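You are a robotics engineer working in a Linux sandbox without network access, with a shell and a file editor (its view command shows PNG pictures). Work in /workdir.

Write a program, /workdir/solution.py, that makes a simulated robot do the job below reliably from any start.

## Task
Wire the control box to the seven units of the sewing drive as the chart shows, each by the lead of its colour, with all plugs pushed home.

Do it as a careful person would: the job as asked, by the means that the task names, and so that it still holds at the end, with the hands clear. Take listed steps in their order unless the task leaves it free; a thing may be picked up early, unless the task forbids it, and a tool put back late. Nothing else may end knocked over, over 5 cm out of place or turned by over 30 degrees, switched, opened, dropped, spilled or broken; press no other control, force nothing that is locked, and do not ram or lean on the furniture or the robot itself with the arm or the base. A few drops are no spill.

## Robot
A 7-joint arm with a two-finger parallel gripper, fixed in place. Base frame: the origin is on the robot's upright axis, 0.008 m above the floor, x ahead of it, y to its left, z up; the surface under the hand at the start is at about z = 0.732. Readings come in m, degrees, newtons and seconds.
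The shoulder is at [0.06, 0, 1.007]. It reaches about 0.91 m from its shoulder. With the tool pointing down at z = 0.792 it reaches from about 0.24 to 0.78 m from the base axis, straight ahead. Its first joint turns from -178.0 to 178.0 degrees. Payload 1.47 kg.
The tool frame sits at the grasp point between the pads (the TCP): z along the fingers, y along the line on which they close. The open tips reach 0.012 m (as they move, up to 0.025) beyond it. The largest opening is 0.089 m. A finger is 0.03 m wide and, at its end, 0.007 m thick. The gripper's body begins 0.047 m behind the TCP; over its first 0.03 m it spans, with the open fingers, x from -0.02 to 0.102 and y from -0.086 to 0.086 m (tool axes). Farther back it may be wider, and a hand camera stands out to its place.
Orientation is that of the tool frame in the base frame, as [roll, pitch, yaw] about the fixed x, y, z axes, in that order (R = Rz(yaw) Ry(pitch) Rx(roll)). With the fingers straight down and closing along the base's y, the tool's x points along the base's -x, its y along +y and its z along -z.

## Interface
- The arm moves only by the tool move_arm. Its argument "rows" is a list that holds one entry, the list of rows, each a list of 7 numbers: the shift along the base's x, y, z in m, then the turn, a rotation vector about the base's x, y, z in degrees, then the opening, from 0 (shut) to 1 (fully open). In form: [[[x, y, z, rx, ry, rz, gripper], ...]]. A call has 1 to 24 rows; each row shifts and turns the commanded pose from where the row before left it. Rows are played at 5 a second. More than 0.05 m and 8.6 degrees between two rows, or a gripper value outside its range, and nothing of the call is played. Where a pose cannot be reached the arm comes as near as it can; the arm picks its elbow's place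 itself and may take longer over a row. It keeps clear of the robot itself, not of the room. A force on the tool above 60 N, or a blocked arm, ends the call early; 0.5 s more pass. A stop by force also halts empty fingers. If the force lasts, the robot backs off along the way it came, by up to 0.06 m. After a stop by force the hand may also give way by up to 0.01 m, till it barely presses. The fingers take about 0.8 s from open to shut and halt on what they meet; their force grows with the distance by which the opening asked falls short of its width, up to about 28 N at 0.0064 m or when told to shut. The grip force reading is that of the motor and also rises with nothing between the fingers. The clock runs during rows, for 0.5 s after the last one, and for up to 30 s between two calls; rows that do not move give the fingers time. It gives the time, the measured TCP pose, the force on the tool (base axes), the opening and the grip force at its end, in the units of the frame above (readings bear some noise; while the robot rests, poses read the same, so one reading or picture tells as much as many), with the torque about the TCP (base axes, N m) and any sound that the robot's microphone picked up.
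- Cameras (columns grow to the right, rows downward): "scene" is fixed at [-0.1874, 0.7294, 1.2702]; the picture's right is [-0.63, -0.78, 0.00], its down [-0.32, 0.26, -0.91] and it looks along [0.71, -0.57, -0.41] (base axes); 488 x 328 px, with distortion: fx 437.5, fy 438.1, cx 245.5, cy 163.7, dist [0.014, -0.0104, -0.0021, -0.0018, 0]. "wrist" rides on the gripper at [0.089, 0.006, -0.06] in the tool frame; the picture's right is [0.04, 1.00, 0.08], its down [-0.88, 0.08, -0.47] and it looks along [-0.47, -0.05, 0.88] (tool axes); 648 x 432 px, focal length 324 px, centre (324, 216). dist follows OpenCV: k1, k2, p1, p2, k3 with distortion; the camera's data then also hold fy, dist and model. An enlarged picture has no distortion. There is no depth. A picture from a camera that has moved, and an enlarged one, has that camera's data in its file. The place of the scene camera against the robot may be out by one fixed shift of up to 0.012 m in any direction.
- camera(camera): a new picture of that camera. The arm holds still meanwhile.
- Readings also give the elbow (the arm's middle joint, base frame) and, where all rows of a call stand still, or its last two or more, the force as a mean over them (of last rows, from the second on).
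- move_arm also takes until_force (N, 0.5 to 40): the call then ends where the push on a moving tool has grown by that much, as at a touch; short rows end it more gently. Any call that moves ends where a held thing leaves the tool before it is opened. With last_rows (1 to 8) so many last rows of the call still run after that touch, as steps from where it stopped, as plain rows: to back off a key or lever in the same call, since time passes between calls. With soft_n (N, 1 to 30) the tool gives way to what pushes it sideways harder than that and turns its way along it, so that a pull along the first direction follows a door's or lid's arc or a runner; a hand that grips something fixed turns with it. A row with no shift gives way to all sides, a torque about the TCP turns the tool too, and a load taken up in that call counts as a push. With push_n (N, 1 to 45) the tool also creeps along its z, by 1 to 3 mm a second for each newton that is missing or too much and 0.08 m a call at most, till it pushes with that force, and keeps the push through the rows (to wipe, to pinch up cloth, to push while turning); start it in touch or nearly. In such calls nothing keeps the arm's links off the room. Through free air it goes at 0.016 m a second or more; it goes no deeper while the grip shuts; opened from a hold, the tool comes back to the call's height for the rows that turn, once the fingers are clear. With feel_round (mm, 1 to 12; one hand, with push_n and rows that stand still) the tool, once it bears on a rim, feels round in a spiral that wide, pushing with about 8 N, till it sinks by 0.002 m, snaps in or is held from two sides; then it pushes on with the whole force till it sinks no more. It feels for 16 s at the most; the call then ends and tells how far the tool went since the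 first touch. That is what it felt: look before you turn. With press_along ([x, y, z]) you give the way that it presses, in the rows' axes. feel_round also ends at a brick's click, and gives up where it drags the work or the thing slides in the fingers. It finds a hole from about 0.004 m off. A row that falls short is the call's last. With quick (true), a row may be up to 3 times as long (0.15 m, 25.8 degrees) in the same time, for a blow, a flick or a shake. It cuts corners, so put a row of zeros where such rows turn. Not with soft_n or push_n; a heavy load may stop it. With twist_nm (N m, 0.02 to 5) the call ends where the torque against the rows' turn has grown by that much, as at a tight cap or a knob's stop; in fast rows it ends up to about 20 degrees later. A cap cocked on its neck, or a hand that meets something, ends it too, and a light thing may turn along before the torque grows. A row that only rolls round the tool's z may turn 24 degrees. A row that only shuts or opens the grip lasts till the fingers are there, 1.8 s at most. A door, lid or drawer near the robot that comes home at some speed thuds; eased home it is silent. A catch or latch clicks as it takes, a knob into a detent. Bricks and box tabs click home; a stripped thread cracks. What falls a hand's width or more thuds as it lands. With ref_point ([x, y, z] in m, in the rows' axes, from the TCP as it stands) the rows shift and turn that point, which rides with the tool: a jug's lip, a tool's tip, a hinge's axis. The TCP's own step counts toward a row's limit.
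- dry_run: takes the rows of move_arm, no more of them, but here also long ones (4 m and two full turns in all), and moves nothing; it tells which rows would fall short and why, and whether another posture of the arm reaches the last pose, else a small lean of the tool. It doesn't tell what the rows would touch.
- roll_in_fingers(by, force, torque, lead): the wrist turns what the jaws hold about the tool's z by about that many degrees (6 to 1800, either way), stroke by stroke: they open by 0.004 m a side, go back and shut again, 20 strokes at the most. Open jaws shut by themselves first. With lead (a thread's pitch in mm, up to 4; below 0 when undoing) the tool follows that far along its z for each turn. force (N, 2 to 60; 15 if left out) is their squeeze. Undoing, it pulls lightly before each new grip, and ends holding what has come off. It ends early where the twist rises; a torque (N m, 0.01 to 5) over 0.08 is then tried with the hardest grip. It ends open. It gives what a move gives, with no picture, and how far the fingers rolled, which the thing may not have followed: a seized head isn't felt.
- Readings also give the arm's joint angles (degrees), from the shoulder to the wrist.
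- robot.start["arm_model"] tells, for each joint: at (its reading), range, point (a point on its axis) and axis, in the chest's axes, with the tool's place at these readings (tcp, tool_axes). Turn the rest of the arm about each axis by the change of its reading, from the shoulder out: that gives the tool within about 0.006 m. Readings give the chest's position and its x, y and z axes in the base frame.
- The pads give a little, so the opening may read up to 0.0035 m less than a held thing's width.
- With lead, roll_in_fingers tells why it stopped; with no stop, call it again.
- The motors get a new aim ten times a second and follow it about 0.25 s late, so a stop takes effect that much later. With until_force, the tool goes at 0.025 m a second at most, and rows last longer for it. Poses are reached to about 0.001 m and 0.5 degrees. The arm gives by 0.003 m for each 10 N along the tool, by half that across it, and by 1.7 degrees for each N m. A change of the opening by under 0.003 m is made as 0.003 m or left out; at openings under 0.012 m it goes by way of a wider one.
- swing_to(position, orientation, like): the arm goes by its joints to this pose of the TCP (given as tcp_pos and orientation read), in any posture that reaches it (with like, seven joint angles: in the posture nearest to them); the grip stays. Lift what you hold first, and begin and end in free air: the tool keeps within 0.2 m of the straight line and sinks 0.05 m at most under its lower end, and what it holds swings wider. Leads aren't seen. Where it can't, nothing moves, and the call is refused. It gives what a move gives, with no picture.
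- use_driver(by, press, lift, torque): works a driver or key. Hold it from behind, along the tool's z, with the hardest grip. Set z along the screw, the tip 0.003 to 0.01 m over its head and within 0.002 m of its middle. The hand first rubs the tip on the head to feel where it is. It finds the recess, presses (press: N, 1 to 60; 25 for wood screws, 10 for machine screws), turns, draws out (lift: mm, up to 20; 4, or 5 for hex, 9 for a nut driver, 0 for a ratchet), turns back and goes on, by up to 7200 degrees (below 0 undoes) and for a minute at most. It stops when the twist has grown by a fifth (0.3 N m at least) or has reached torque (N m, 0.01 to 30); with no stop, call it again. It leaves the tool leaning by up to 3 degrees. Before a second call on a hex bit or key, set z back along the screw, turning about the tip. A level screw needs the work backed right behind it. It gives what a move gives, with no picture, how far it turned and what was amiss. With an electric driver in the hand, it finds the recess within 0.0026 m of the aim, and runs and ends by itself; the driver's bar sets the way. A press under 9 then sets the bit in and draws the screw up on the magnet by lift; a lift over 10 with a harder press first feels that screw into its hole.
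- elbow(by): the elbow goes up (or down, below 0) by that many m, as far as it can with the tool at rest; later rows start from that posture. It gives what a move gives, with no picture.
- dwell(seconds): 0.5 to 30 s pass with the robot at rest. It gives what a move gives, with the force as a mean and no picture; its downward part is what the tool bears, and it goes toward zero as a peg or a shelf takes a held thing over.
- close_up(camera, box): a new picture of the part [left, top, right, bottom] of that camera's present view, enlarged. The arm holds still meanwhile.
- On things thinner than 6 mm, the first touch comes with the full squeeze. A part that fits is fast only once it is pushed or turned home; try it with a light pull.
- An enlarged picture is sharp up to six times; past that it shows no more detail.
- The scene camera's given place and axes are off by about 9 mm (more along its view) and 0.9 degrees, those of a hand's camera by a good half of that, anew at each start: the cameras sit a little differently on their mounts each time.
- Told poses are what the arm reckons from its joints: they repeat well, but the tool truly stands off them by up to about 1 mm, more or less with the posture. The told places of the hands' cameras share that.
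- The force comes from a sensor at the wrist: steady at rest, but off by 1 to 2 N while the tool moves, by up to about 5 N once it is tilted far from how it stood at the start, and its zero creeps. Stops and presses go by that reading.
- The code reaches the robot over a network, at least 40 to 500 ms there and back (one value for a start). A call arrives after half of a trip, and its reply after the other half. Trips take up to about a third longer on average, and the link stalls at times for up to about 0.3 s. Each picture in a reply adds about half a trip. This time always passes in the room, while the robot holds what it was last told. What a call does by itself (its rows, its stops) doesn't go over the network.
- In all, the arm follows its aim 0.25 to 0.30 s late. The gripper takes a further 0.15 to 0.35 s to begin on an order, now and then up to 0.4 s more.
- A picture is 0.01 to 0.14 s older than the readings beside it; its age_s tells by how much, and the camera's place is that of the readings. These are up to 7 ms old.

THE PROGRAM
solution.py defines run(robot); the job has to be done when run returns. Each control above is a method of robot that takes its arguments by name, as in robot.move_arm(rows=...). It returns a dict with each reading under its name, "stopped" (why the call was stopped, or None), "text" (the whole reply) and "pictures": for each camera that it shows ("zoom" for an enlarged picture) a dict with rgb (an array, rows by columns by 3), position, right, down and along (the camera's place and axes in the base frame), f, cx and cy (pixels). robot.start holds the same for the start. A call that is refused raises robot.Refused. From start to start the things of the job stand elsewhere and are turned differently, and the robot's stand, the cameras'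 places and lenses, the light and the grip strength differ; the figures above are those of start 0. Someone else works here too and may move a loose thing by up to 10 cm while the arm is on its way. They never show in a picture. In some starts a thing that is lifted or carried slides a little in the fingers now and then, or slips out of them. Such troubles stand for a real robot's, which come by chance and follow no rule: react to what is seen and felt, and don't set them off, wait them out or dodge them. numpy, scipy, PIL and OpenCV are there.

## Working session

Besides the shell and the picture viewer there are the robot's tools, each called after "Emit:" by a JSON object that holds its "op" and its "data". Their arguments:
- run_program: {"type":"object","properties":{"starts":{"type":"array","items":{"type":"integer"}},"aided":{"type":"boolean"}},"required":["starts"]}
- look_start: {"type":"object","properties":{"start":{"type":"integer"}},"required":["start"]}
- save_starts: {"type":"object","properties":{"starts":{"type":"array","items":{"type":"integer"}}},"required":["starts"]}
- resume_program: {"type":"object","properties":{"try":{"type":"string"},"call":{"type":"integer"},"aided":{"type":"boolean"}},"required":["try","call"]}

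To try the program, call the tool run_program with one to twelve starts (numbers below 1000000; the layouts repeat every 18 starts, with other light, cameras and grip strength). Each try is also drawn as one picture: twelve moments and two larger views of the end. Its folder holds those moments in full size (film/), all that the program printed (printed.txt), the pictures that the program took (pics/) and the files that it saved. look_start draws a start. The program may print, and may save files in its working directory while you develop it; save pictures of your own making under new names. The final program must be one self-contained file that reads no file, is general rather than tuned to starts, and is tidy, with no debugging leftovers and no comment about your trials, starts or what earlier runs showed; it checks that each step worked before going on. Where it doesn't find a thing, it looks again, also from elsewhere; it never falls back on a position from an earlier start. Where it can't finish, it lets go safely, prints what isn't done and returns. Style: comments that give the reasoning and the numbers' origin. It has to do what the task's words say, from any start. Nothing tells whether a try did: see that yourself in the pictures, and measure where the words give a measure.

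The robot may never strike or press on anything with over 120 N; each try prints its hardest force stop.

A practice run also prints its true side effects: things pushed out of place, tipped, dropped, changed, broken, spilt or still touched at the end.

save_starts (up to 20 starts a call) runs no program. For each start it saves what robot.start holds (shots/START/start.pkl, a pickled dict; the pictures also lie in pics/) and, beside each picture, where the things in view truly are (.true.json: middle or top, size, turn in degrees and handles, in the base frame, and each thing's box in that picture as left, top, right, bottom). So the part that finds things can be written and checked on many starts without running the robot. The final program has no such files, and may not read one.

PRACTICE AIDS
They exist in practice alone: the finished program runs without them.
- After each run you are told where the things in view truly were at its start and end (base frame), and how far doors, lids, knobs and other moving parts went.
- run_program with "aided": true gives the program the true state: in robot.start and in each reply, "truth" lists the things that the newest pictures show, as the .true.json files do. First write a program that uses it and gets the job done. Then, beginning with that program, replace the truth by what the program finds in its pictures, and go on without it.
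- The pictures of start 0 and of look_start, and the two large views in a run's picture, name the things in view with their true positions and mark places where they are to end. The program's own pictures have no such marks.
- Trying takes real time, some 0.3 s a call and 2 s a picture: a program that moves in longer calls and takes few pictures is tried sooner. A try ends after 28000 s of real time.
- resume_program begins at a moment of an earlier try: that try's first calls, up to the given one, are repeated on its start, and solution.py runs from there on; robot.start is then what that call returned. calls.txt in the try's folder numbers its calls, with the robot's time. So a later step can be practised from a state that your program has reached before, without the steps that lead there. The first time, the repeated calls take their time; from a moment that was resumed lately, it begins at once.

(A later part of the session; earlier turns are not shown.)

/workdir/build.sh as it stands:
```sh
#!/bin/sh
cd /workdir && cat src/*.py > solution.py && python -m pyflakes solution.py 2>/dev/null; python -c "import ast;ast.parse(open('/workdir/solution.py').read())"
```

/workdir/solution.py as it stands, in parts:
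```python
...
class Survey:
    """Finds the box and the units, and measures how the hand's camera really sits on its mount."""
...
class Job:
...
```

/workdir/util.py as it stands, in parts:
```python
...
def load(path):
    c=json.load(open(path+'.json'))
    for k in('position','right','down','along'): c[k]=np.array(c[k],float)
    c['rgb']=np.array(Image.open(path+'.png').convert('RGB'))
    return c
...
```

```bash
cd /workdir; for d in runs/059_start*; do echo "$d: [$(cat $d/printed.txt)]"; done; cat src/c_marks.py src/d_survey.py; ls runs/059_start175/pics | grep png | tr '\n' ' '
```

```text
runs/059_start144: []
runs/059_start157: []
runs/059_start160: []
runs/059_start172: []
runs/059_start173: []
runs/059_start174: []
runs/059_start175: [Stopped: the control box's ports were not made out
Not done: no lead is plugged in.]
runs/059_start178: []
runs/059_start191: []
runs/059_start192: []
runs/059_start221: []
runs/059_start239: []

def darkness(rgb, radius):
    """How much darker each pixel is than the surface round it (0 to 1), for marks up to that radius."""
    grey = cv2.GaussianBlur(rgb.astype(np.float32).mean(2), (0, 0), 0.7)
    surface = cv2.morphologyEx(grey, cv2.MORPH_CLOSE, disc(radius))
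    return 1.0 - grey / np.maximum(surface, 1.0)


def dark_marks(view, distance):
    """Print and holes seen from about that distance: their middle pixels and their areas in pixels."""
    scale = view.f / distance
    dark = darkness(view.rgb, max(4, 0.009 * scale))
    count, labels, stats, _ = cv2.connectedComponentsWithStats((dark > 0.22).astype(np.uint8))
    middles, areas = [], []
    for i in range(1, count):
        x, y, w, h, area = stats[i]
        if area < 4 or max(w, h) > 0.034 * scale or min(x, y) < 2 or x + w > view.size[0] - 2 or y + h > view.size[1] - 2:
            continue
        patch = np.where(labels[y:y + h, x:x + w] == i, dark[y:y + h, x:x + w], 0.0)
        depth = np.percentile(patch[patch > 0], 90)
        if depth > 0.3:
            # The edge lies where half the mark's own darkness is reached, whatever the blur.
            cover = np.clip(2.0 * patch / depth - 0.5, 0.0, 1.0)
            row, column = ndimage.center_of_mass(cover)
            middles.append((x + column + 0.5, y + row + 0.5))
            areas.append(cover.sum())
    return np.array(middles).reshape(-1, 2), np.array(areas)


def rows_of_seven(view, pixels, height):
    """Rows of seven evenly spaced marks that run across the robot's view, each from left to right.

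    The box bears three such rows: its sockets, the digits over them and the digits on its top. A level
    row stays even on whatever level plane it is cast, so the height need only be roughly right.
    """
    usable = np.flatnonzero(view.ray(pixels)[:, 2] < -0.2)
    points = view.on_plane(pixels[usable], UP * height)[:, :2]
    gaps = np.linalg.norm(points[:, None] - points[None], axis=2)
    rows = []
    for i, j in zip(*np.nonzero((gaps > 6 * 0.026) & (gaps < 6 * 0.044))):
        span, middle = points[j] - points[i], (points[i] + points[j]) / 2
        if abs(wrap(bearing(span) - bearing(middle) + 90)) > 45:
            continue
        length = gaps[i, j]
        along = (points - points[i]) @ span / length
        aside = np.abs((points - points[i]) @ np.array([-span[1], span[0]]) / length)
        members = np.flatnonzero((aside < 0.004) & (along > -0.02) & (along < length + 0.02))
        if len(members) == 7:
            members = members[np.argsort(along[members])]
            if np.abs(along[members] - np.linspace(0, length, 7)).max() < 0.003:
                rows.append(usable[members])
    return rows



# The leads' hues in a picture that is divided by a pale surface's colour, which takes out the colour cast.
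HUES = {"red": 0.0, "orange": 24.0, "yellow": 52.0, "green": 140.0, "blue": 225.0, "purple": 257.0}


def chart_rows(view, bench):
    """The chart's lines from top to bottom: the lead's colour and a picture of the unit's name. None if unclear."""
    # The chart stands 0.2 m behind the faces and leans back by 30 degrees. It is redrawn at 0.8 mm a pixel.
    down = -(bench.inward * 0.5 + UP * 0.866)
    x, y = np.arange(-0.26, 0.26, 0.0008), np.arange(-0.2, 0.16, 0.0008)
    grid = bench.at(0, -0.2, 0.13) - x[None, :, None] * bench.left + y[:, None, None] * down
    sheet = view.sample(grid) * view.shows(grid)[..., None]
    paper = np.percentile(sheet[150:330, 200:450], 70, axis=(0, 1))
    hue, saturation, value = np.moveaxis(cv2.cvtColor((sheet / paper).astype(np.float32), cv2.COLOR_RGB2HSV), -1, 0)
    count, labels, stats, middles = cv2.connectedComponentsWithStats(((saturation > 0.4) & (value > 0.22)).astype(np.uint8))
    bars = [i for i in range(1, count)
            if 70 < stats[i, 2] < 170 and 6 < stats[i, 3] < 26 and stats[i, 4] > 0.6 * stats[i, 2] * stats[i, 3]]
    bars = sorted((i for i in bars if abs(middles[i, 0] - np.median(middles[bars, 0])) < 15), key=lambda i: middles[i, 1])
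    if len(bars) != len(HUES):
        return None
    seen = np.array([np.angle(np.exp(1j * np.radians(hue[labels == i])).mean(), deg=True) for i in bars])
    names = [list(HUES)[k] for k in linear_sum_assignment(wrap(seen[:, None] - list(HUES.values())) ** 2)[1]]
    levels = list(middles[bars, 1])
    pitch = np.median(np.diff(levels))
    ink = darkness(sheet, 7)
    ink /= np.percentile(ink[int(levels[0]):int(levels[-1]), int(middles[bars[0], 0]) + 90:][:, :200], 98)
    start, length = int(np.median(stats[bars, 0] + stats[bars, 2])), int(np.median(stats[bars, 2]))

    def strip(level, first, last):
        return ink[max(0, int(level - 0.36 * pitch + 0.5)):int(level + 0.36 * pitch + 1.5), first:last]

    # The white bar is only outlined. It is in a gap between the others or, failing that, next to them.
    gap = int(np.argmax(np.diff(levels)))
    if levels[gap + 1] - levels[gap] > 1.6 * pitch:
        line, level = gap + 1, (levels[gap] + levels[gap + 1]) / 2
    elif (strip(levels[-1] + pitch, start, start + length) > 0.4).mean() > 0.05:
        line, level = len(levels), levels[-1] + pitch
    else:
        line, level = 0, levels[0] - pitch
    names.insert(line, "white")
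    levels.insert(line, level)
    rows = []
    for name, level in zip(names, levels):
        # Right of the bar stand two words, the colour's and the unit's.
        text = strip(level, start + 3, start + int(2.5 * length))
        words = ndimage.find_objects(ndimage.label(ndimage.binary_dilation((text > 0.4).sum(0) > 1, iterations=7))[0])
        if len(words) < 2:
            return None
        word = text[:, words[1][0]]
        inked = np.flatnonzero((word > 0.4).sum(1) > 4)
        if len(inked) < 8 or word.shape[1] < 40:
            return None
        rows.append((name, word[inked[0]:inked[-1] + 1, 6:-6]))
    return rows


def likeness(word, label):
    """How well a word from the chart matches the print on a label (up to 1), at whatever size."""
    best = 0.0
    for width in np.arange(0.45, 0.95, 0.015) * label.shape[1]:
        for stretch in (0.85, 1.0, 1.15):
            size = int(width), int(width * stretch * word.shape[0] / word.shape[1])
            if size[1] <= label.shape[0] - 6:
                template = np.pad(cv2.resize(word, size, interpolation=cv2.INTER_AREA), ((3, 3), (0, 0)))
                match = cv2.matchTemplate(label, cv2.GaussianBlur(template, (0, 0), 0.8), cv2.TM_CCOEFF_NORMED)
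                middle = match.shape[1] // 2   # a label is centred over its socket
                best = max(best, float(match[:, max(0, middle - 4):middle + 5].max()))
    return best

class Trouble(Exception):
    """Something that the job cannot go on without was not found."""


class Socket:
    def __init__(self, name, place, colour, kind, outward):
        self.name, self.place, self.colour, self.kind = name, place, colour, kind
        self.outward = outward   # 1 to the left of the arm's shoulder, -1 to its right
        self.mate, self.filled, self.half_in = None, False, None
        self.empty = False   # felt to be so: a plug on the bench below can look as if it were half in
        self.misses = self.waits = 0   # attempts that failed, in all and since any socket was last filled
        # How often its plug was found not home, on its narrow side, and with a cord under the fingers.
        self.doubts = self.turns = self.stumbles = 0


class Bench:
    """The row of sockets. Bench coordinates run from port 4: to the left, out from the faces, up from the top."""

    def __init__(self, ports, others=()):
        ends = others if len(others) > 1 else ports
        self.left = unit((ends[0] - ends[-1]) * (1, 1, 0))
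        self.inward = np.cross(self.left, UP)
        self.facing = bearing(self.inward)
        # Housings and plugs vary in size together. Their measures are given for ports 34.4 mm apart.
        self.size = float(np.clip(np.linalg.norm(ports[0] - ports[-1]) / (6 * 0.0344), 0.93, 1.07))
        self.socket_height = 0.0435 * self.size
        self.origin = ports.mean(0) - UP * self.socket_height
        self.basis = np.stack([self.left, -self.inward, UP])
        self.depth = 0.25   # out to the front edge, till that has been seen
        self.plugged = []   # how far to the left the sockets are that have a plug in

    def at(self, *where):
        return self.origin + np.stack(np.broadcast_arrays(*where), -1) @ self.basis

    def locate(self, points):
        return (points - self.origin) @ self.basis.T

    def find_edge(self, views):
        """The front edge is the one change of colour that runs the whole length of the bench. A median wipes out the cords."""
        out = np.arange(0.2, 0.5, 0.001)
        grid = self.at(np.arange(-0.4, 0.4, 0.004)[None], out[:, None], 0)
        steps = []
        for view in views:
            picture, shown = np.log(ndimage.median_filter(view.sample(grid), (31, 1, 1)) + 8.0), view.shows(grid, 3)
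            steps.append(np.ma.array(np.linalg.norm(picture[4:] - picture[:-4], axis=2), mask=~(shown[4:] & shown[:-4])))
        steps = np.ma.hstack(steps)
        self.depth = float(out[2 + np.argmax(np.ma.median(steps, axis=1).filled(0) * (steps.count(1) > 100))])


class Survey:
    """Finds the box and the units, and measures how the hand's camera really sits on its mount."""

    def __init__(self, arm):
        self.arm = arm
        # The faces are seen with the camera on the robot's side of the hand, which is the wrist's limit
        # either way round. The survey starts near the nearer limit and ends near the other.
        self.way = 1 if arm.side > bearing(arm.place) else -1
        self.shots, self.charts = [], []
        self.bench = self.landmarks = self.wiring = None

    def shoot(self, target, distance, twist, pitch, zoom):
        self.arm.aim_camera(target, distance, twist, pitch)
        view = self.arm.look(target, zoom)
        view.marks, view.areas = dark_marks(view, np.linalg.norm(target - view.place))
        view.pairs = np.zeros(0, int), np.zeros(0, int)
        self.shots.append(view)
        return view

    def find_box_roughly(self):
        view, first = self.arm.first_view, bearing(self.arm.place)
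        height = 0.81   # of the digits, on a bench about 0.735 high
        for step in (0, 35, -35, 70, -70, 18, -18, 52, -52, None):
            marks, _ = dark_marks(view, 0.38)
            rows = rows_of_seven(view, marks, height)
            if rows:
                row = np.mean([view.on_plane(marks[r], UP * height) for r in rows], 0)
                self.bench = Bench(row - UP * 0.025)
                return
            if step is not None:
                self.arm.aim_camera(heading(first + step) * 0.64 + UP * 0.78, 0.42, self.way * 160, 40)
                view = self.arm.look()
        raise Trouble("the control box was not found")

    def face_box(self, way, wanted):
        """Pictures that show the sockets and both rows of digits. Far and near ones together give the scale."""
        stands = (0.36, 160, 45), (0.24, 160, 48), (0.3, 145, 40), (0.27, 165, 52), (0.38, 140, 50), (0.32, 165, 38)
        for distance, twist, pitch in stands:
            middle = self.bench.at(0, 0, 0.06)
            view = self.shoot(middle, distance, way * twist, pitch, distance / 0.22)
            rows = rows_of_seven(view, view.marks, middle[2])
            rows.sort(key=lambda row: -self.bench.locate(view.on_plane(view.marks[row], middle))[:, 1].mean())
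            log("box rows", len(rows))  # DEV
            if len(rows) == 3:
                view.pairs = np.arange(21), np.concatenate(rows)
                if self.landmarks is None:
                    # First guess: the three rows at their usual heights over the bench.
                    self.landmarks = np.vstack([view.on_plane(view.marks[row], self.bench.at(0, 0, up))
                                                for row, up in zip(rows, (0.043, 0.067, 0.081))])
                    self.bench = Bench(self.landmarks[:7])
                wanted -= 1
                if wanted == 0:
                    return
        raise Trouble("the control box's ports were not made out")

    def circle_box(self):
        """Look at the box's top with the hand turned all ways: the mount's error turns with it, the box does not."""
        top, wanted = self.landmarks[17], 3
        for twist, distance in ((70, 0.28), (0, 0.17), (-70, 0.28), (-45, 0.3), (0, 0.24), (45, 0.3)):
            target = top + heading(bearing(top) + self.way * twist) * abs(twist) * 4e-4
            view = self.shoot(target, distance, self.way * twist, None, 1.05)
            rows = rows_of_seven(view, view.marks, top[2])
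            misses = [np.linalg.norm(view.on_plane(view.marks[row], top).mean(0) - top) for row in rows]
            log("circle", np.array(misses))  # DEV
            if min(misses, default=1.0) < 0.045:
                view.pairs = np.arange(14, 21), rows[np.argmin(misses)]
                wanted -= 1
                if wanted == 0:
                    return
        raise Trouble("the camera could not be checked against the control box")

    def pair_by_place(self, gate):
        for view in self.shots:
            miss = np.linalg.norm(view.pixel(self.landmarks)[:, None] - view.marks[None], axis=2)
            reach = gate * view.f / np.linalg.norm(self.landmarks - view.place, axis=1)
            on_top = (np.arange(len(self.landmarks)) // 7) == 2
            faced = (self.bench.locate(view.place)[1] > 0.05) | on_top
            near = np.flatnonzero(faced & (miss.min(1, initial=1e9) < reach))
            view.pairs = near, np.array([miss[k].argmin() for k in near], int)

    def adjust(self, top=None):
        """Fit the mount's error and the landmarks to all pictures, and to the bench's height once that is felt."""
        def misfit(x):
            points, parts = x[6:].reshape(-1, 3), []
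            for view in self.shots:
                seen, marks = points[view.pairs[0]], view.marks[view.pairs[1]]
                misses = view.correct(x[:6]).pixel(seen) - marks
                parts.append(misses / view.f * np.linalg.norm(seen - view.place, axis=1)[:, None])
            # All sockets stand in one level line, to about half a millimetre.
            sockets = self.bench.locate(np.vstack([points[:7], points[21:]]))
            _, out, up = (sockets - sockets.mean(0)).T
            line = np.concatenate([up, out - np.polyval(np.polyfit(sockets[:, 0], out, 1), sockets[:, 0])])
            if top is not None:
                line = np.append(line, 4 * (points[:7, 2].mean() - top - self.bench.socket_height))
            # Errors in units of the arm's own scatter, 0.2 mm, and weak ties to the values so far.
            ties = np.concatenate([x[:6] / 0.01, (points - self.landmarks).ravel() / 0.03])
            return np.concatenate([np.vstack(parts).ravel() / 2e-4, line / 3e-4, ties])

        fit = least_squares(misfit, np.concatenate([self.arm.fix, self.landmarks.ravel()]), x_scale=1e-3, ftol=1e-5)
        fit = least_squares(misfit, fit.x, loss="soft_l1", x_scale=1e-3, ftol=1e-5)
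        self.arm.fix, self.landmarks = fit.x[:6], fit.x[6:].reshape(-1, 3)
        log("adjust", [len(v.pairs[0]) for v in self.shots], self.arm.fix * 1e3, float(np.sqrt(np.mean(fit.fun ** 2))))  # DEV
        for view in self.shots + self.charts:
            view.correct(self.arm.fix)
        self.bench = Bench(self.landmarks[:7], self.landmarks[21:])

    def face_area(self, view, index, place):
        """The true area of a mark on a front face."""
        ray = view.ray(view.marks[index])
        pixel_area = (np.linalg.norm(place - view.place) / view.f) ** 2 * (ray @ view.axes[:, 2]) ** 3
        return view.areas[index] * pixel_area / abs(ray @ self.bench.inward)

    def unit_holes(self):
        """Marks beside the box that two pictures both put at the sockets' height and in the line of the faces."""
        level = self.landmarks[:7].mean(0)
        found = []
        for view in self.shots:
            places = view.on_plane(view.marks, level)
            left, out, _ = self.bench.locate(places).T
            frontal = view.ray(view.marks) @ self.bench.inward > 0.4
            for k in np.flatnonzero(frontal & (np.abs(out) < 0.008) & (np.abs(left) > 0.14) & (np.abs(left) < 0.6)):
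                if 7e-6 < self.face_area(view, k, places[k]) < 170e-6:
                    found.append((view, places[k]))
        holes = []
        for view, place in found:
            same = [p for v, p in found if np.linalg.norm(p - place) < 0.0018]
            if len(same) >= 2:
                holes.append((len(same), np.mean(same, 0)))
        kept = []
        for _, place in sorted(holes, key=lambda hole: -hole[0]):
            if all(np.linalg.norm(place - other) > 0.04 for other in kept):
                kept.append(place)
        return sorted(kept, key=lambda place: -self.bench.locate(place)[0])

    def shoot_units(self, way, pitch=46, farther=0.0):
        """Two pictures of the units on one side of the box (1 for the left, -1 for the right)."""
        for left, distance, zoom, more in ((0.27, 0.33, 1.35, -4), (0.31, 0.25, 1.05, 4)):
            target = self.bench.at(way * (left + farther), 0, 0.045)
            # The camera's tilt, turned sideways, makes up for the angle between the arm and the faces.
            aslant = np.clip(way * wrap(bearing(target) - self.bench.facing), 15, 45)
            self.shoot(target, distance, way * (180 - aslant), pitch + more, zoom)

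    def shoot_chart(self, way, distance=0.42, pitch=52):
        middle = self.bench.at(0, -0.2, 0.15)
        self.arm.aim_camera(middle, distance, way * 160, pitch)
        self.charts.append(self.arm.look(middle, distance / 0.3))

    def sightings(self, place):
        """The pictures that show a mark at this place on a front face, the most telling first."""
        seen = []
        for view in self.shots:
            miss = np.linalg.norm(view.marks - view.pixel(place), axis=1)
            detail = view.f / np.linalg.norm(place - view.place)
            square_on = unit(place - view.place) @ self.bench.inward
            if square_on > 0.4 and miss.min(initial=1e9) < 0.001 * detail:
                seen.append((detail * square_on, view, self.face_area(view, miss.argmin(), place)))
        return sorted(seen, key=lambda s: -s[0])

    def hole_area(self, place):
        return float(np.median([area for _, _, area in self.sightings(place)[:3]] or [np.nan]))

    def label(self, place):
        """The print over a socket, square on, at half a millimetre a pixel. None if no picture has all of it."""
        aside, up = np.meshgrid(np.arange(-0.032, 0.032, 0.0005), np.arange(0.034, 0.009, -0.0005))
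        grid = place - aside[..., None] * self.bench.left + up[..., None] * UP
        return next((darkness(view.sample(grid), 5) for _, view, _ in self.sightings(place) if view.shows(grid).all()), None)

    def read_chart(self):
        """For each port, its lead's colour and the landmark of its unit's socket. None unless the reading is sure."""
        labels = {k: self.label(self.landmarks[k]) for k in range(21, len(self.landmarks))}
        units = [k for k, label in labels.items() if label is not None]
        for chart in self.charts[::-1] if len(units) >= 7 else ():
            rows = chart_rows(chart, self.bench)
            if rows:
                alike = np.array([[likeness(word, labels[k]) for k in units] for _, word in rows])
                lines, picks = linear_sum_assignment(-alike)
                log("chart", [name for name, _ in rows], picks, alike[lines, picks].round(2))  # DEV
                # The same word scores about 0.9 and another one under 0.7. Six sure names leave the seventh.
                if np.sum(alike[lines, picks] > 0.75) >= (6 if len(units) == 7 else 7):
                    return [(colour, units[pick]) for (colour, _), pick in zip(rows, picks)]
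        return None

    def run(self):
        self.find_box_roughly()
        self.face_box(self.way, 2)
        self.shoot_chart(self.way)
        self.shoot_units(self.way)
        self.circle_box()
        self.face_box(-self.way, 1)
        self.shoot_units(-self.way)
        self.adjust()
        self.pair_by_place(0.0025)
        self.adjust()
        for again in ((40, 0.06, 0.45), (52, -0.04, 0.38), (44, 0.12, 0.42), None):
            self.landmarks = np.vstack([self.landmarks[:21], *self.unit_holes()])
            self.pair_by_place(0.0015)
            self.adjust()
            self.wiring = self.read_chart()
            if self.wiring:
                dump("survey", (self.shots, self.charts, self.landmarks, self.bench))  # DEV
                return
            if again:
                pitch, farther, distance = again
                for way in (self.way, -self.way):
                    self.shoot_units(way, pitch, farther)
                    self.shoot_chart(way, distance, pitch + 8)
        raise Trouble("the chart could not be matched with the units' labels")

    def sockets(self):
        """The fourteen sockets, two by two."""
        sockets = []
        for port, (colour, other) in enumerate(self.wiring):
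            # The three kinds of hole measure about 14, 29 and 115 square millimetres.
            area = np.nanmean([self.hole_area(self.landmarks[k]) for k in (port, other)])
            kind = "jack" if area < 21e-6 else "barrel" if area < 58e-6 else "flat"
            for name, place in zip((f"port {port + 1}", f"the unit for port {port + 1}"), self.landmarks[[port, other]]):
                sockets.append(Socket(name, place, colour, kind, np.sign((place - self.arm.shoulder) @ self.bench.left)))
            sockets[-1].mate, sockets[-2].mate = sockets[-2:]
        return sockets
000_scene.png 000_wrist.png 002_zoom.png 004_zoom.png 007_zoom.png 011_zoom.png 014_zoom.png 016_zoom.png 020_zoom.png 022_zoom.png 025_zoom.png 028_zoom.png 031_zoom.png 035_zoom.png 038_zoom.png 041_zoom.png 045_zoom.png 
```

```bash
cd /workdir; cat dev.py; cat src/b_arm.py; cat src/z_dev.py
```

```text
import glob,pickle,sys,time
for _f in sorted(glob.glob('/workdir/src/*.py')): exec(compile(open(_f).read(),_f,'exec'))
from PIL import Image
np.set_printoptions(precision=4,suppress=True,linewidth=170)
def log(*a): print(*[np.round(x,4).tolist() if isinstance(x,np.ndarray) else round(float(x),4) if isinstance(x,float) else x for x in a])
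def dump(*a): pass
def undump(path):
    def conv(o):
        if isinstance(o,list): return [conv(a) for a in o]
        if isinstance(o,dict):
            d={k:conv(a) for k,a in o.items() if k!='__c'}
            if '__c' in o:
                x=object.__new__(globals()[o['__c']]);x.__dict__.update(d);return x
            return d
        return o
    return conv(pickle.load(open(path,'rb')))
def grid(ims,cols,out='v/m.png',scale=1):
    ims=[np.clip(i,0,255).astype(np.uint8) for i in ims];ims=[np.dstack([i]*3) if i.ndim==2 else i for i in ims]
    if scale!=1: ims=[cv2.resize(i,None,fx=scale,fy=scale,interpolation=cv2.INTER_AREA if scale<1 else cv2.INTER_CUBIC) for i in ims]
    h=max(i.shape[0] for i in ims)+2;w=max(i.shape[1] for i in ims)+2
    W=np.zeros((h*((len(ims)+cols-1)//cols),w*cols,3),np.uint8)
    for k,i in enumerate(ims): W[k//cols*h:k//cols*h+i.shape[0],k%cols*w:k%cols*w+i.shape[1]]=i
    Image.fromarray(W).save('/workdir/'+out)

FULL_OPENING = 0.0888


class Caught(Exception):
    """A move through what should be free air met something. Its arguments are the pose at which it began."""


class Arm:
    """Moves the tool to absolute poses and takes pictures with the hand's camera.

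    A pose is a place, the bearing of the camera's side of the hand, and a lean (see hand_axes).
    The wrist's last joint reads about the place's bearing less that side, so keeping the two
    within half a turn of each other keeps the joint in its range.
    """

    def __init__(self, robot):
        self.robot, self.reading = robot, robot.start
        self.aim, self.aim_axes = self.place, self.axes
        self.rests, self.tare = 3, np.zeros(3)
        self.heard, self.popped = "", False   # a plug snaps as it goes home, and pops as it comes out again
        self.opening, self.engaged = FULL_OPENING, False
        self.side = bearing(self.axes[:, 0]) % 360.0 - (360.0 if self.reading["joint angles"][6] > 0 else 0.0)
        self.lean = UPRIGHT
        self.fix = np.zeros(6)
        self.first_view = View(robot.start["pictures"]["wrist"])
        self.told_mount = self.axes.T @ (self.first_view.told_place - self.place), self.axes.T @ self.first_view.told_axes
        model = robot.start["arm_model"]
        _, shoulder, _, elbow, wrist = np.array(model["point"][:5])
        self.shoulder = shoulder + robot.start["chest position"]
        self.span = np.linalg.norm(elbow - shoulder) + np.linalg.norm(wrist - elbow)
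        hand = np.array(model["tool_axes"]) @ (model["tcp"] - wrist)
        self.hand_aside, self.hand_length = np.hypot(*hand[:2]), hand[2]

    @property
    def place(self):
        return np.array(self.reading["tcp_pos"], float)

    @property
    def axes(self):
        return Rotation.from_euler("xyz", self.reading["orientation"], degrees=True).as_matrix()

    @property
    def force(self):
        return np.array(self.reading.get("mean force", self.reading["contact_force"]), float) - self.tare

    @property
    def width(self):
        return self.reading["grip_width"]

    @property
    def mount(self):
        """The camera's place and axes in the tool frame."""
        place, axes = self.told_mount
        return place + axes @ self.fix[:3], axes @ Rotation.from_rotvec(self.fix[3:]).as_matrix()

    def spare_reach(self, place, axes):
        """How far the arm is from fully stretched at this pose. The wrist's crank can point at the shoulder."""
        x, y, z = axes.T @ (place - self.shoulder)
        return self.span - np.hypot(np.hypot(x, y) - self.hand_aside, z - self.hand_length)

    def within_reach(self, place, axes, spare=0.005):
        """The place, drawn toward the base as far as need be."""
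        while self.spare_reach(place, axes) < spare:
            place = place - heading(bearing(place)) * 0.005
        return place

    def play(self, rows, **options):
        grip = min(1.0, self.opening / FULL_OPENING)
        self.reading = self.robot.move_arm(rows=[[[*map(float, row), grip] for row in rows]], **options)
        self.heard += str(self.reading.get("heard") or "")
        self.popped |= "pop" in self.heard
        trace("mv", self.reading, options)  # DEV
        return self.reading

    def move(self, place, side=None, lean=None, opening=None, step=0.04, **options):
        """Go there in a straight line. Returns whether it got there without being stopped."""
        place = np.array(place, float)
        side = self.side if side is None else bearing(place) + wrap(side - bearing(place))
        lean = self.lean if lean is None else np.array(lean, float)
        self.opening = self.opening if opening is None else opening
        swing = abs(side - self.side) + np.linalg.norm(lean - self.lean)
        count = int(max(1, np.ceil(np.linalg.norm(place - self.aim) / step), np.ceil(swing / 7.0)))
        poses = np.linspace([*self.aim, self.side, *self.lean], [*place, side, *lean], count + 1)[1:]
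        before, force, free = (self.aim, self.side, self.lean), self.force, not (options or self.engaged)
        for first in range(0, count, 22):
            part = poses[first:first + 22]
            start, rows = np.array([*self.aim, self.side, *self.lean]), []
            for pose in part:
                swing = Rotation.from_matrix(hand_axes(pose[3], pose[4:]) @ self.aim_axes.T).as_rotvec(degrees=True)
                swing *= 8.5 / max(8.5, np.linalg.norm(swing))   # the most that a row may turn
                rows.append([*(pose[:3] - self.aim), *swing])
                self.aim, self.aim_axes, self.side, self.lean = pose[:3], turn(swing, 1.0) @ self.aim_axes, pose[3], pose[4:]
            self.play(rows + [[0] * 6], **options)
            short = self.reading["stopped"] or any("out of reach" in key for key in self.reading)
            if short:
                self.note_stop(start, part[-1])
            # Tilting the hand changes the force reading by 5 N at most.
            if free and (min(np.linalg.norm(self.force - force), np.linalg.norm(self.force)) > 6 or "force" in str(short)):
                raise Caught(*before)
            if short:
                return False
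        if np.linalg.norm(self.force) < 2.0 and not self.engaged:
            # At rest in free air the tool stands at its aim but for a scatter of half a millimetre.
            self.rests = min(self.rests + 1, 5) if np.linalg.norm(self.place - self.aim) < 0.003 else 1
            self.aim = self.aim + (self.place - self.aim) / self.rests
            error = Rotation.from_matrix(self.axes @ self.aim_axes.T).as_rotvec()
            self.aim_axes = Rotation.from_rotvec(error / self.rests).as_matrix() @ self.aim_axes
        return True

    def note_stop(self, start, end):
        """After a stop the robot's aim lies on the line of the rows, as far along as the tool got."""
        line = end - start
        share = np.clip((self.place - start[:3]) @ line[:3] / max(line[:3] @ line[:3], 1e-9), 0.0, 1.0)
        pose = start + share * line
        self.aim, self.side, self.lean, self.rests = pose[:3], pose[3], pose[4:], 0
        if np.abs(line[3:]).max() > 0.5 or np.linalg.norm(self.aim - self.place) > 0.005:
            self.note_pose()

    def note_pose(self):
        """Take the tool's pose as the aim, after a move that the robot has cut short or steered by itself."""
        self.aim, self.aim_axes, self.rests = self.place, self.axes, 0
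        self.side += wrap(bearing((self.axes @ hand_axes(0, self.lean).T)[:, 0]) - self.side)
        self.lean = Rotation.from_matrix(turn(UP, -self.side) @ self.axes @ hand_axes(0)).as_rotvec(degrees=True)

    def shift(self, by, **options):
        return self.move(self.aim + by, **options)

    def grip(self, opening):
        self.opening = opening
        self.play([[0] * 6] * 2)

    def zero_force(self):
        self.tare = self.tare + self.force

    def ease(self):
        """Give way till the hand bears on nothing. Arm and grip yield about 0.4 mm for each newton."""
        for _ in range(4):
            if np.linalg.norm(self.force) < 2.0:
                break
            self.play([[*(self.force * 0.00033), 0, 0, 0], [0] * 6])
        self.aim, self.rests = self.place, 0

    def relax(self):
        """Bring the elbow back over the shoulder. It wanders sideways in long moves, toward the joints' limits."""
        joints, round_base = self.reading["joint angles"], bearing(self.aim)
        if abs(joints[2]) > 30 or abs(joints[4]) > 60:
            try:
                self.reading = self.robot.swing_to(
                    position=self.aim.tolist(),
                    orientation=Rotation.from_matrix(self.aim_axes).as_euler("xyz", degrees=True).tolist(),
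                    like=[round_base, 0, 0, joints[3], 0, 60, round_base - self.side])
                trace("swing", self.reading)  # DEV
            except self.robot.Refused:
                self.reading = self.robot.elbow(by=0.2)
                trace("elbow", self.reading)  # DEV
            self.play([[0] * 6])

    def travel(self, place, side=None, lean=None, opening=None):
        """A long move through free air, with nothing in the hand."""
        for _ in range(2):
            arrived = self.move(place, side, lean, opening)
            self.relax()
            self.zero_force()
            if arrived:
                break
        return arrived

    def aim_camera(self, target, distance, twist, pitch=None):
        """Look at a point from that distance, with the wrist turned by `twist` from the arm's own plane.

        With a pitch, the hand leans in that plane till the camera looks that far forward of straight down.
        A sideways lean would swing the elbow out, where the told poses are several times less exact.
        """
        offset, axes = self.mount
        sight = axes @ unit((0, -0.1, 1))   # a little over the picture's middle, away from the fingers
        level = hand_axes(twist) @ sight
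        tilt = 0.0 if pitch is None else pitch - np.degrees(np.arctan2(level[0], -level[2]))
        place, lean = target, heading(-90 - twist) * tilt
        for _ in range(4):
            side = bearing(place) + twist
            place = target - hand_axes(side, lean) @ (offset + sight * distance)
        return self.travel(place, side, lean)

    def look(self, target=None, zoom=1.0):
        """A picture, whole or enlarged about a point."""
        if target is None:
            r = self.robot.camera(camera="wrist"); log("truth", [(t["name"][0], t["centre"], t["yaw"]) for t in r.get("truth", []) if t["name"] in ("blue plug", "purple plug")]); return View(r["pictures"]["wrist"], self.fix)  # DEV
            return View(self.robot.camera(camera="wrist")["pictures"]["wrist"], self.fix)
        offset, axes = self.mount
        local = (self.axes @ axes).T @ (target - self.place - self.axes @ offset)
        whole = self.first_view
        size = np.round(whole.size / zoom / (3, 2)) * (3, 2)
        corner = np.clip(np.round(whole.centre + whole.f * local[:2] / local[2] - size / 2), 0, whole.size - size)
        box = [int(x) for x in (*corner, *(corner + size))]
        return View(self.robot.close_up(camera="wrist", box=box)["pictures"]["zoom"], self.fix)


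def log(*a):  # DEV
    with open("log.txt", "a") as f:  # DEV
        print(*[np.round(x, 4).tolist() if isinstance(x, np.ndarray) else round(float(x), 4) if isinstance(x, float) else x for x in a], file=f)  # DEV
def trace(tag, r, options=""):  # DEV
    skip = ('stopped', 'text', 'time', 'tcp_pos', 'orientation', 'contact_force', 'moment', 'grip_width', 'finger_force', 'joint angles', 'elbow', 'chest position', 'chest axes', 'truth', 'pictures', 'arm_model', "joints allow a turn about the tool's z of", 'mean force')  # DEV
    log("   ", tag, r['time'], r['tcp_pos'], r['orientation'], 'F', r['contact_force'], 'M', r['moment'], 'w', r['grip_width'], [round(a) for a in r['joint angles']], options or "", (r['stopped'] or '')[:50], {k: v for k, v in r.items() if k not in skip and not k.startswith('stopped')} or "")  # DEV
def dump(name, x):  # DEV
    import pickle, types  # DEV
    def conv(o):  # DEV
        if isinstance(o, (list, tuple)): return [conv(a) for a in o]  # DEV
        if isinstance(o, dict): return {k: conv(a) for k, a in o.items()}  # DEV
        if hasattr(o, "__dict__"): return {"__c": type(o).__name__, **{k: conv(a) for k, a in o.__dict__.items() if k not in ("arm", "robot")}}  # DEV
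        return o  # DEV
    x = conv(x)  # DEV
    pickle.dump(x, open(name + ".pkl", "wb"))  # DEV
```

View /workdir/runs/059_start175/film.png

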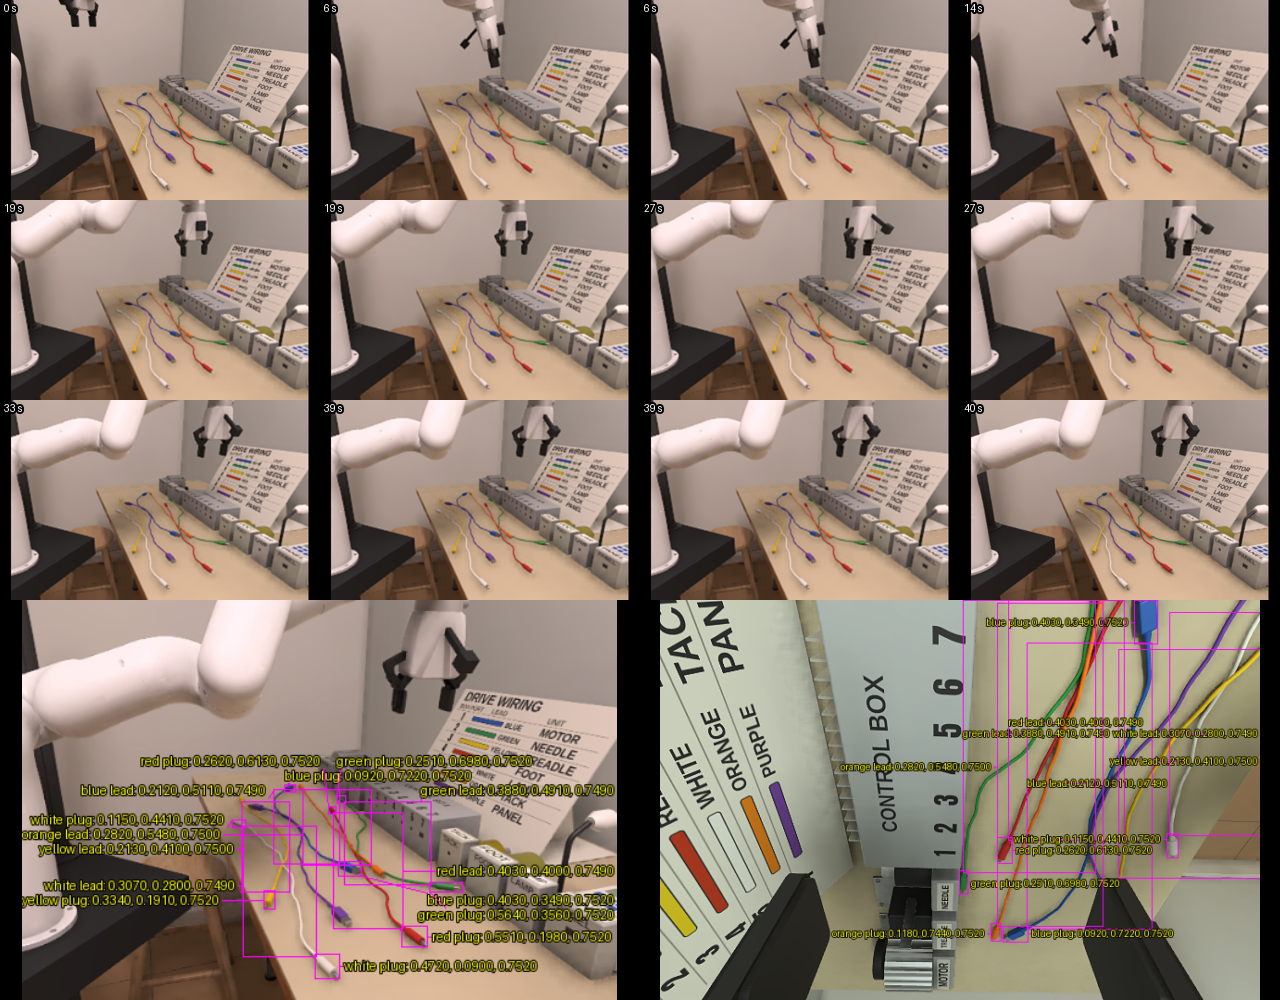

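```bash
cd /workdir; cat runs/059_start175/calls.txt | cut -c1-250; for f in runs/059_start175/pics/0[2-4]*.json; do echo $f $(cut -c1-170 $f); done; head -45 runs/059_start157/calls.txt | tr '\n' ';'
```

```text
1 2.4 s move_arm
2 2.5 s close_up
3 4.3 s move_arm
4 4.4 s close_up
5 6.2 s move_arm
6 6.3 s close_up
7 8.3 s move_arm
8 9.9 s swing_to
9 10.7 s move_arm
10 10.9 s close_up
11 13.5 s move_arm
12 13.7 s close_up
13 15.2 s move_arm
14 15.3 s close_up
15 19.5 s move_arm
16 20.3 s move_arm
17 20.5 s close_up
18 24.0 s move_arm
19 24.1 s close_up
20 27.4 s move_arm
21 27.6 s close_up
22 28.9 s move_arm
23 29.8 s move_arm
24 29.9 s close_up
25 30.9 s move_arm
26 31.7 s move_arm
27 31.8 s close_up
28 32.8 s move_arm
29 33.6 s move_arm
30 33.8 s close_up
31 34.7 s move_arm
32 35.5 s move_arm
33 35.7 s close_up
34 36.6 s move_arm
35 37.6 s move_arm
36 37.7 s close_up
37 38.6 s move_arm
38 39.5 s move_arm
39 39.6 s close_up
runs/059_start175/pics/020_zoom.json {"position": [0.3104, 0.6587, 1.0603], "right": [0.6603, 0.7506, 0.0249], "down": [0.6145, -0.5591, 0.5566], "along": [0.4317, -0.3522, -0.8304], "f": 372.3, "cx": 318.8,
runs/059_start175/pics/022_zoom.json {"position": [0.4871, 0.6003, 0.978], "right": [0.7857, -0.6186, -0.0082], "down": [-0.528, -0.6775, 0.5121], "along": [-0.3223, -0.3979, -0.8589], "f": 372.3, "cx": 323.
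runs/059_start175/pics/025_zoom.json {"position": [0.5768, 0.4847, 1.0772], "right": [-0.389, -0.9212, -0.0132], "down": [-0.7977, 0.3297, 0.5049], "along": [-0.4606, 0.207, -0.8631], "f": 372.3, "cx": 326.1
runs/059_start175/pics/028_zoom.json {"position": [0.5525, 0.455, 1.0748], "right": [-0.5711, -0.8208, -0.0134], "down": [-0.6849, 0.4674, 0.5589], "along": [-0.4525, 0.3284, -0.8292], "f": 581.1, "cx": 301.
runs/059_start175/pics/031_zoom.json {"position": [0.5507, 0.4529, 1.073], "right": [-0.5963, -0.8027, -0.01], "down": [-0.6637, 0.486, 0.5686], "along": [-0.4516, 0.3457, -0.8226], "f": 387.4, "cx": 307.6,
runs/059_start175/pics/035_zoom.json {"position": [0.5483, 0.4517, 1.0727], "right": [-0.6142, -0.789, -0.0096], "down": [-0.6524, 0.501, 0.5686], "along": [-0.4438, 0.3555, -0.8226], "f": 485.4, "cx": 302.1
runs/059_start175/pics/038_zoom.json {"position": [0.5458, 0.4494, 1.0715], "right": [-0.6378, -0.7703, -0.0039], "down": [-0.6318, 0.5201, 0.5748], "along": [-0.4407, 0.3691, -0.8182], "f": 435.8, "cx": 305
runs/059_start175/pics/041_zoom.json {"position": [0.5465, 0.4484, 1.0715], "right": [-0.6444, -0.7648, 0.0006], "down": [-0.6208, 0.5236, 0.5835], "along": [-0.4466, 0.3757, -0.8121], "f": 613.6, "cx": 297.
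runs/059_start175/pics/045_zoom.json {"position": [0.5418, 0.4453, 1.0725], "right": [-0.6745, -0.7383, 0.0013], "down": [-0.5989, 0.5481, 0.5839], "along": [-0.4318, 0.393, -0.8118], "f": 518.2, "cx": 302.1
1 1.7 s move_arm;2 2.0 s camera;3 4.6 s move_arm;4 4.8 s camera;5 6.8 s move_arm;6 7.1 s close_up;7 8.9 s move_arm;8 9.1 s close_up;9 11.3 s move_arm;10 11.6 s close_up;11 14.1 s move_arm;12 14.4 s close_up;13 16.2 s move_arm;14 16.4 s close_up;15 20.2 s move_arm;16 21.2 s move_arm;17 21.5 s close_up;18 25.7 s move_arm;19 26.0 s close_up;20 29.2 s move_arm;21 30.2 s move_arm;22 30.5 s close_up;23 34.9 s move_arm;24 36.8 s swing_to;25 37.8 s move_arm;26 38.1 s close_up;27 40.5 s move_arm;28 40.8 s close_up;29 42.5 s move_arm;30 42.8 s close_up;31 46.8 s move_arm;32 52.2 s move_arm;33 54.3 s move_arm;34 54.5 s camera;35 57.3 s move_arm;36 57.6 s camera;37 60.3 s move_arm;38 60.6 s camera;39 65.5 s move_arm;40 66.7 s move_arm;41 68.3 s move_arm;42 69.7 s move_arm;43 78.9 s move_arm;44 79.1 s close_up;45 82.4 s move_arm;
```

```bash
cd /workdir; ./build.sh; cat >> solution.py <<'E'

def run(robot):
    job = Job(robot)
    s = Survey(job.arm)
    try:
        s.run()
    except Trouble as t:
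        print("Trouble", t)
    log(job.arm.reading["text"])
E
```

```text
(no output)
```

Emit:
{"op": "run_program", "data": {"starts": [175], "aided": true}}

```text
start 175: the program ran to its end; ended at 39 s after 29 calls; force stops 0; side effects: none; picture: runs/060_start175/film.png
truly, at the start (base frame, m): blue lead middle [0.212, 0.511, 0.749]; blue plug middle [0.092, 0.722, 0.752], turned -1.0 degrees; blue plug middle [0.403, 0.349, 0.752], turned -111.0 degrees; green lead middle [0.388, 0.491, 0.749]; green plug middle [0.251, 0.698, 0.752], turned 44.0 degrees; green plug middle [0.564, 0.356, 0.752], turned -80.0 degrees; yellow lead middle [0.213, 0.41, 0.75]; yellow plug middle [0.031, 0.584, 0.752], turned 38.0 degrees; yellow plug middle [0.334, 0.191, 0.752], turned -162.0 degrees; red lead middle [0.403, 0.4, 0.749]; red plug middle [0.262, 0.613, 0.752], turned 33.0 degrees; red plug middle [0.551, 0.198, 0.752], turned -125.0 degrees; white lead middle [0.307, 0.28, 0.749]; white plug middle [0.115, 0.441, 0.752], turned 70.0 degrees; white plug middle [0.472, 0.09, 0.752], turned -122.0 degrees; orange lead middle [0.282, 0.548, 0.75]
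truly, at the end (base frame, m): blue lead middle [0.212, 0.511, 0.749]; blue plug middle [0.092, 0.722, 0.752], turned -1.0 degrees; blue plug middle [0.403, 0.349, 0.752], turned -111.0 degrees; green lead middle [0.388, 0.491, 0.749]; green plug middle [0.251, 0.698, 0.752], turned 44.0 degrees; green plug middle [0.564, 0.356, 0.752], turned -80.0 degrees; yellow lead middle [0.213, 0.41, 0.75]; yellow plug middle [0.334, 0.191, 0.752], turned -162.0 degrees; red lead middle [0.403, 0.4, 0.749]; red plug middle [0.262, 0.613, 0.752], turned 33.0 degrees; red plug middle [0.551, 0.198, 0.752], turned -125.0 degrees; white lead middle [0.307, 0.28, 0.749]; white plug middle [0.115, 0.441, 0.752], turned 70.0 degrees; white plug middle [0.472, 0.09, 0.752], turned -122.0 degrees; orange lead middle [0.282, 0.548, 0.75]; orange plug middle [0.453, 0.358, 0.752], turned -133.0 degrees
```

```bash
cd /workdir; cp final_v13.py solution.py; sed -E 's/ F \[[^]]*\] M \[[^]]*\] w [0-9.]*//' runs/060_start175/log.txt | cut -c1-420; python3 - <<'E'
import pickle,glob
f=sorted(glob.glob('/workdir/shots/*/start.pkl'))[0]
m=pickle.load(open(f,'rb'))['arm_model']
for k,v in m.items(): print(k,v)
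E
```

```text
    mv 2.4 [0.2988, 0.4189, 1.0259] [172.4, 19.9, -146.7] [89, -16, -26, 129, -14, 45, -144]   
box rows 3
    mv 4.3 [0.376, 0.478, 0.9376] [171.4, 22.6, -149.8] [86, 8, -30, 122, 4, 26, -158]   
box rows 4
    mv 6.2 [0.3498, 0.4692, 0.9891] [168.8, 15.4, -163.2] [88, 2, -30, 117, -1, 42, -139]   
box rows 3
    mv 8.5 [0.4038, 0.5181, 1.1323] [169.6, 26.5, -150.2] [88, 8, -34, 92, 4, 53, -158]   
    swing 10.1 [0.4038, 0.5181, 1.1316] [169.8, 26.4, -150.3] [53, 7, 4, 92, -4, 53, -153]   
    mv 10.9 [0.404, 0.518, 1.1317] [169.8, 26.4, -150.3] [53, 7, 4, 92, -4, 53, -153]   
    mv 13.5 [0.1769, 0.6131, 0.9942] [171.3, 17.0, -133.7] [65, 16, 16, 99, -9, 47, -142]   
    mv 15.3 [0.1735, 0.6663, 0.9243] [165.5, 23.9, -136.8] [70, 26, 11, 101, -15, 27, -135]   
    mv 19.7 [0.3802, 0.6032, 1.001] [178.3, 3.1, 138.6] [64, 58, -4, 23, 0, 98, -77]   {'out of reach, approached as far as the arm can': 'row 17 (row 17: the arm is stretched; short by 0.008 m and 3.0 degrees)'}
    mv 20.6 [0.3817, 0.602, 1.0011] [178.3, 3.1, 137.6] [64, 59, -4, 21, 0, 99, -76]   {'out of reach, approached as far as the arm can': 'row 1 (row 1: the arm is stretched; short by 0.01 m and 4.0 degrees)'}
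circle [0.0055]
    mv 24.2 [0.435, 0.5284, 0.9143] [179.9, 0.0, 50.6] [64, 39, -14, 71, 9, 71, -1]   
circle [0.009]
    mv 28.2 [0.4953, 0.5174, 1.0132] [-179.3, -0.2, -23.8] [56, 60, -38, 20, 33, 102, 68]   
    swing 29.7 [0.4944, 0.5174, 1.0119] [-179.5, 0.1, -23.7] [53, 56, -14, 26, 12, 98, 71]   
    mv 30.6 [0.4948, 0.5174, 1.0134] [-179.4, 0.0, -23.8] [53, 55, -13, 27, 11, 98, 71]   
circle [0.0078]
    mv 34.9 [0.3419, 0.4019, 1.024] [-172.3, 19.8, -109.1] [70, -13, -13, 128, -8, 44, 172]   
box rows 3
    mv 37.1 [0.5194, 0.274, 0.9955] [-174.7, 17.0, -134.9] [55, -1, -24, 119, -2, 44, 168]   
    mv 38.9 [0.5698, 0.2725, 0.9247] [-170.6, 24.7, -132.9] [57, 10, -28, 124, 8, 21, 158]   
adjust [21, 0, 21, 0, 0, 7, 7, 7, 21, 0, 0] [5.4684, 0.8546, 0.5029, -3.1384, -3.3183, 5.2362] 0.4525
adjust [21, 21, 21, 4, 0, 7, 7, 7, 21, 4, 0] [4.6789, 0.7411, 0.7317, -3.8041, -0.7595, 4.2077] 0.5915
adjust [23, 23, 23, 7, 3, 7, 7, 7, 23, 8, 4] [4.632, 0.7517, 0.6537, -3.8921, -0.5854, 4.2133] 0.5731
chart ['blue', 'green', 'yellow', 'red', 'white', 'orange', 'purple'] [0, 2, 1, 4, 5, 3, 6] [0.94, 0.93, 0.98, 0.96, 0.95, 0.97, 0.97]
time: 38.9
tcp_pos: [0.5698, 0.2725, 0.9247]
orientation: [-170.6, 24.7, -132.9]
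contact_force: [-0.1, 0.3, 0.3]
moment: [-0.05, 0.0, -0.01]
grip_width: 0.0888
finger_force: 0.0
joint angles: [56.6, 10.1, -28.4, 123.8, 8.2, 21.2, 157.7]
elbow: [0.1341, 0.0672, 1.2871]
joints allow a turn about the tool's z of: [50.0, -350.0]
chest position: [-0.0001, 0.0001, 1.0071]
chest axes: [[1.0, 0.0, 0.0], [0.0, 1.0, 0.0], [0.0, 0.0, 1.0]]
at [74.11, -49.02, -45.31, 126.5, -32.46, 92.1, -140.8]
range [[-175.0, 175.0], [-116.0, 118.0], [-175.0, 175.0], [-3.0, 181.0], [-175.0, 175.0], [-95.0, 178.0], [-175.0, 175.0]]
point [[0.06, 0.0, 0.0], [0.06, 0.0, 0.0], [-0.0006, -0.2127, 0.1922], [0.042, -0.1997, 0.22], [0.3316, -0.017, 0.2979], [0.3316, -0.017, 0.2979], [0.3904, 0.0311, 0.2009]]
axis [[0.0, 0.0, 1.0], [-0.9618, 0.2738, 0.0], [-0.2067, -0.726, 0.6559], [-0.5487, 0.641, 0.5367], [0.7741, 0.632, 0.0366], [-0.6324, 0.7747, 0.0004], [-0.0003, 0.0002, -1.0]]
slides [False, False, False, False, False, False, False]
tcp [0.3904, 0.0311, 0.0511]
tool_axes [[-1.0, -0.0005, 0.0003], [-0.0005, 1.0, 0.0002], [-0.0003, 0.0002, -1.0]]
```

```bash
cd /workdir; grep -hE "^    (mv|swing|elbow)" runs/05[0-7]_start*/log.txt | grep -oE "\{'[^}]*reach[^}]*\}" | sed -E 's/[0-9.]+/N/g' | sort | uniq -c | sort -rn | head -12 | cut -c1-400; grep -c "^    elbow" runs/05[0-7]_start*/log.txt | grep -v ":0"; python3 - <<'E'
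import glob,re
import numpy as np
J=[]
for f in sorted(glob.glob('/workdir/runs/05[0-7]_start*/log.txt')):
    js=[]
    for l in open(f):
        m=re.match(r'    (mv|swing) ([\d.]+) .* w [\d.-]+ (\[[^]]*\])',l)
        if m: js.append([float(m.group(2))]+eval(m.group(3))+['out of reach' in l])
    js=np.array(js,float)
    if len(js) and js[0,0]<10:
        s=js[js[:,0]<50]
        J.append((f.split('/')[-2],int(np.abs(s[:,7]).max()),int(s[:,8].sum()),int(js[:,8].sum())))
print(J)
E
```

```text
     34 {'out of reach, approached as far as the arm can': 'row N'}
     26 {'out of reach, approached as far as the arm can': 'row N (row N: the arm is stretched; short by N m and N degrees)'}
     10 {'out of reach, approached as far as the arm can': "row N (row N: the arm would meet the robot's body; short by N m and N degrees)"}
runs/054_start111/log.txt:3
runs/054_start113/log.txt:6
runs/054_start123/log.txt:6
runs/056_start125/log.txt:5
runs/056_start131/log.txt:4
runs/056_start149/log.txt:3
runs/057_start167/log.txt:1
runs/057_start185/log.txt:3
runs/057_start203/log.txt:3
[('054_start108', 162, 0, 0), ('054_start109', 169, 0, 0), ('054_start111', 167, 0, 0), ('054_start112', 172, 0, 0), ('054_start113', 167, 0, 0), ('054_start117', 163, 0, 0), ('054_start120', 170, 2, 2), ('054_start123', 165, 0, 0), ('054_start127', 168, 0, 0), ('054_start138', 172, 0, 0), ('054_start151', 167, 0, 0), ('054_start168', 172, 0, 0), ('055_start120', 170, 2, 2), ('056_start110', 160, 0, 0), ('056_start116', 168, 2, 2), ('056_start118', 175, 2, 2), ('056_start121', 169, 4, 4), ('056_start122', 171, 0, 0), ('056_start124', 161, 0, 0), ('056_start125', 165, 0, 0), ('056_start131', 157, 0, 0), ('056_start137', 170, 0, 0), ('056_start149', 165, 0, 0), ('056_start169', 168, 0, 4), ('056_start186',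 175, 2, 2), ('057_start126', 161, 0, 0), ('057_start136', 174, 4, 10), ('057_start139', 171, 4, 4), ('057_start142', 163, 0, 0), ('057_start145', 167, 0, 0), ('057_start155', 175, 0, 0), ('057_start156', 169, 2, 2), ('057_start167', 166, 0, 0), ('057_start185', 167, 0, 0), ('057_start187', 167, 0, 0), ('057_start203', 172, 0, 0), ('057_start204', 175, 2, 2)]
```

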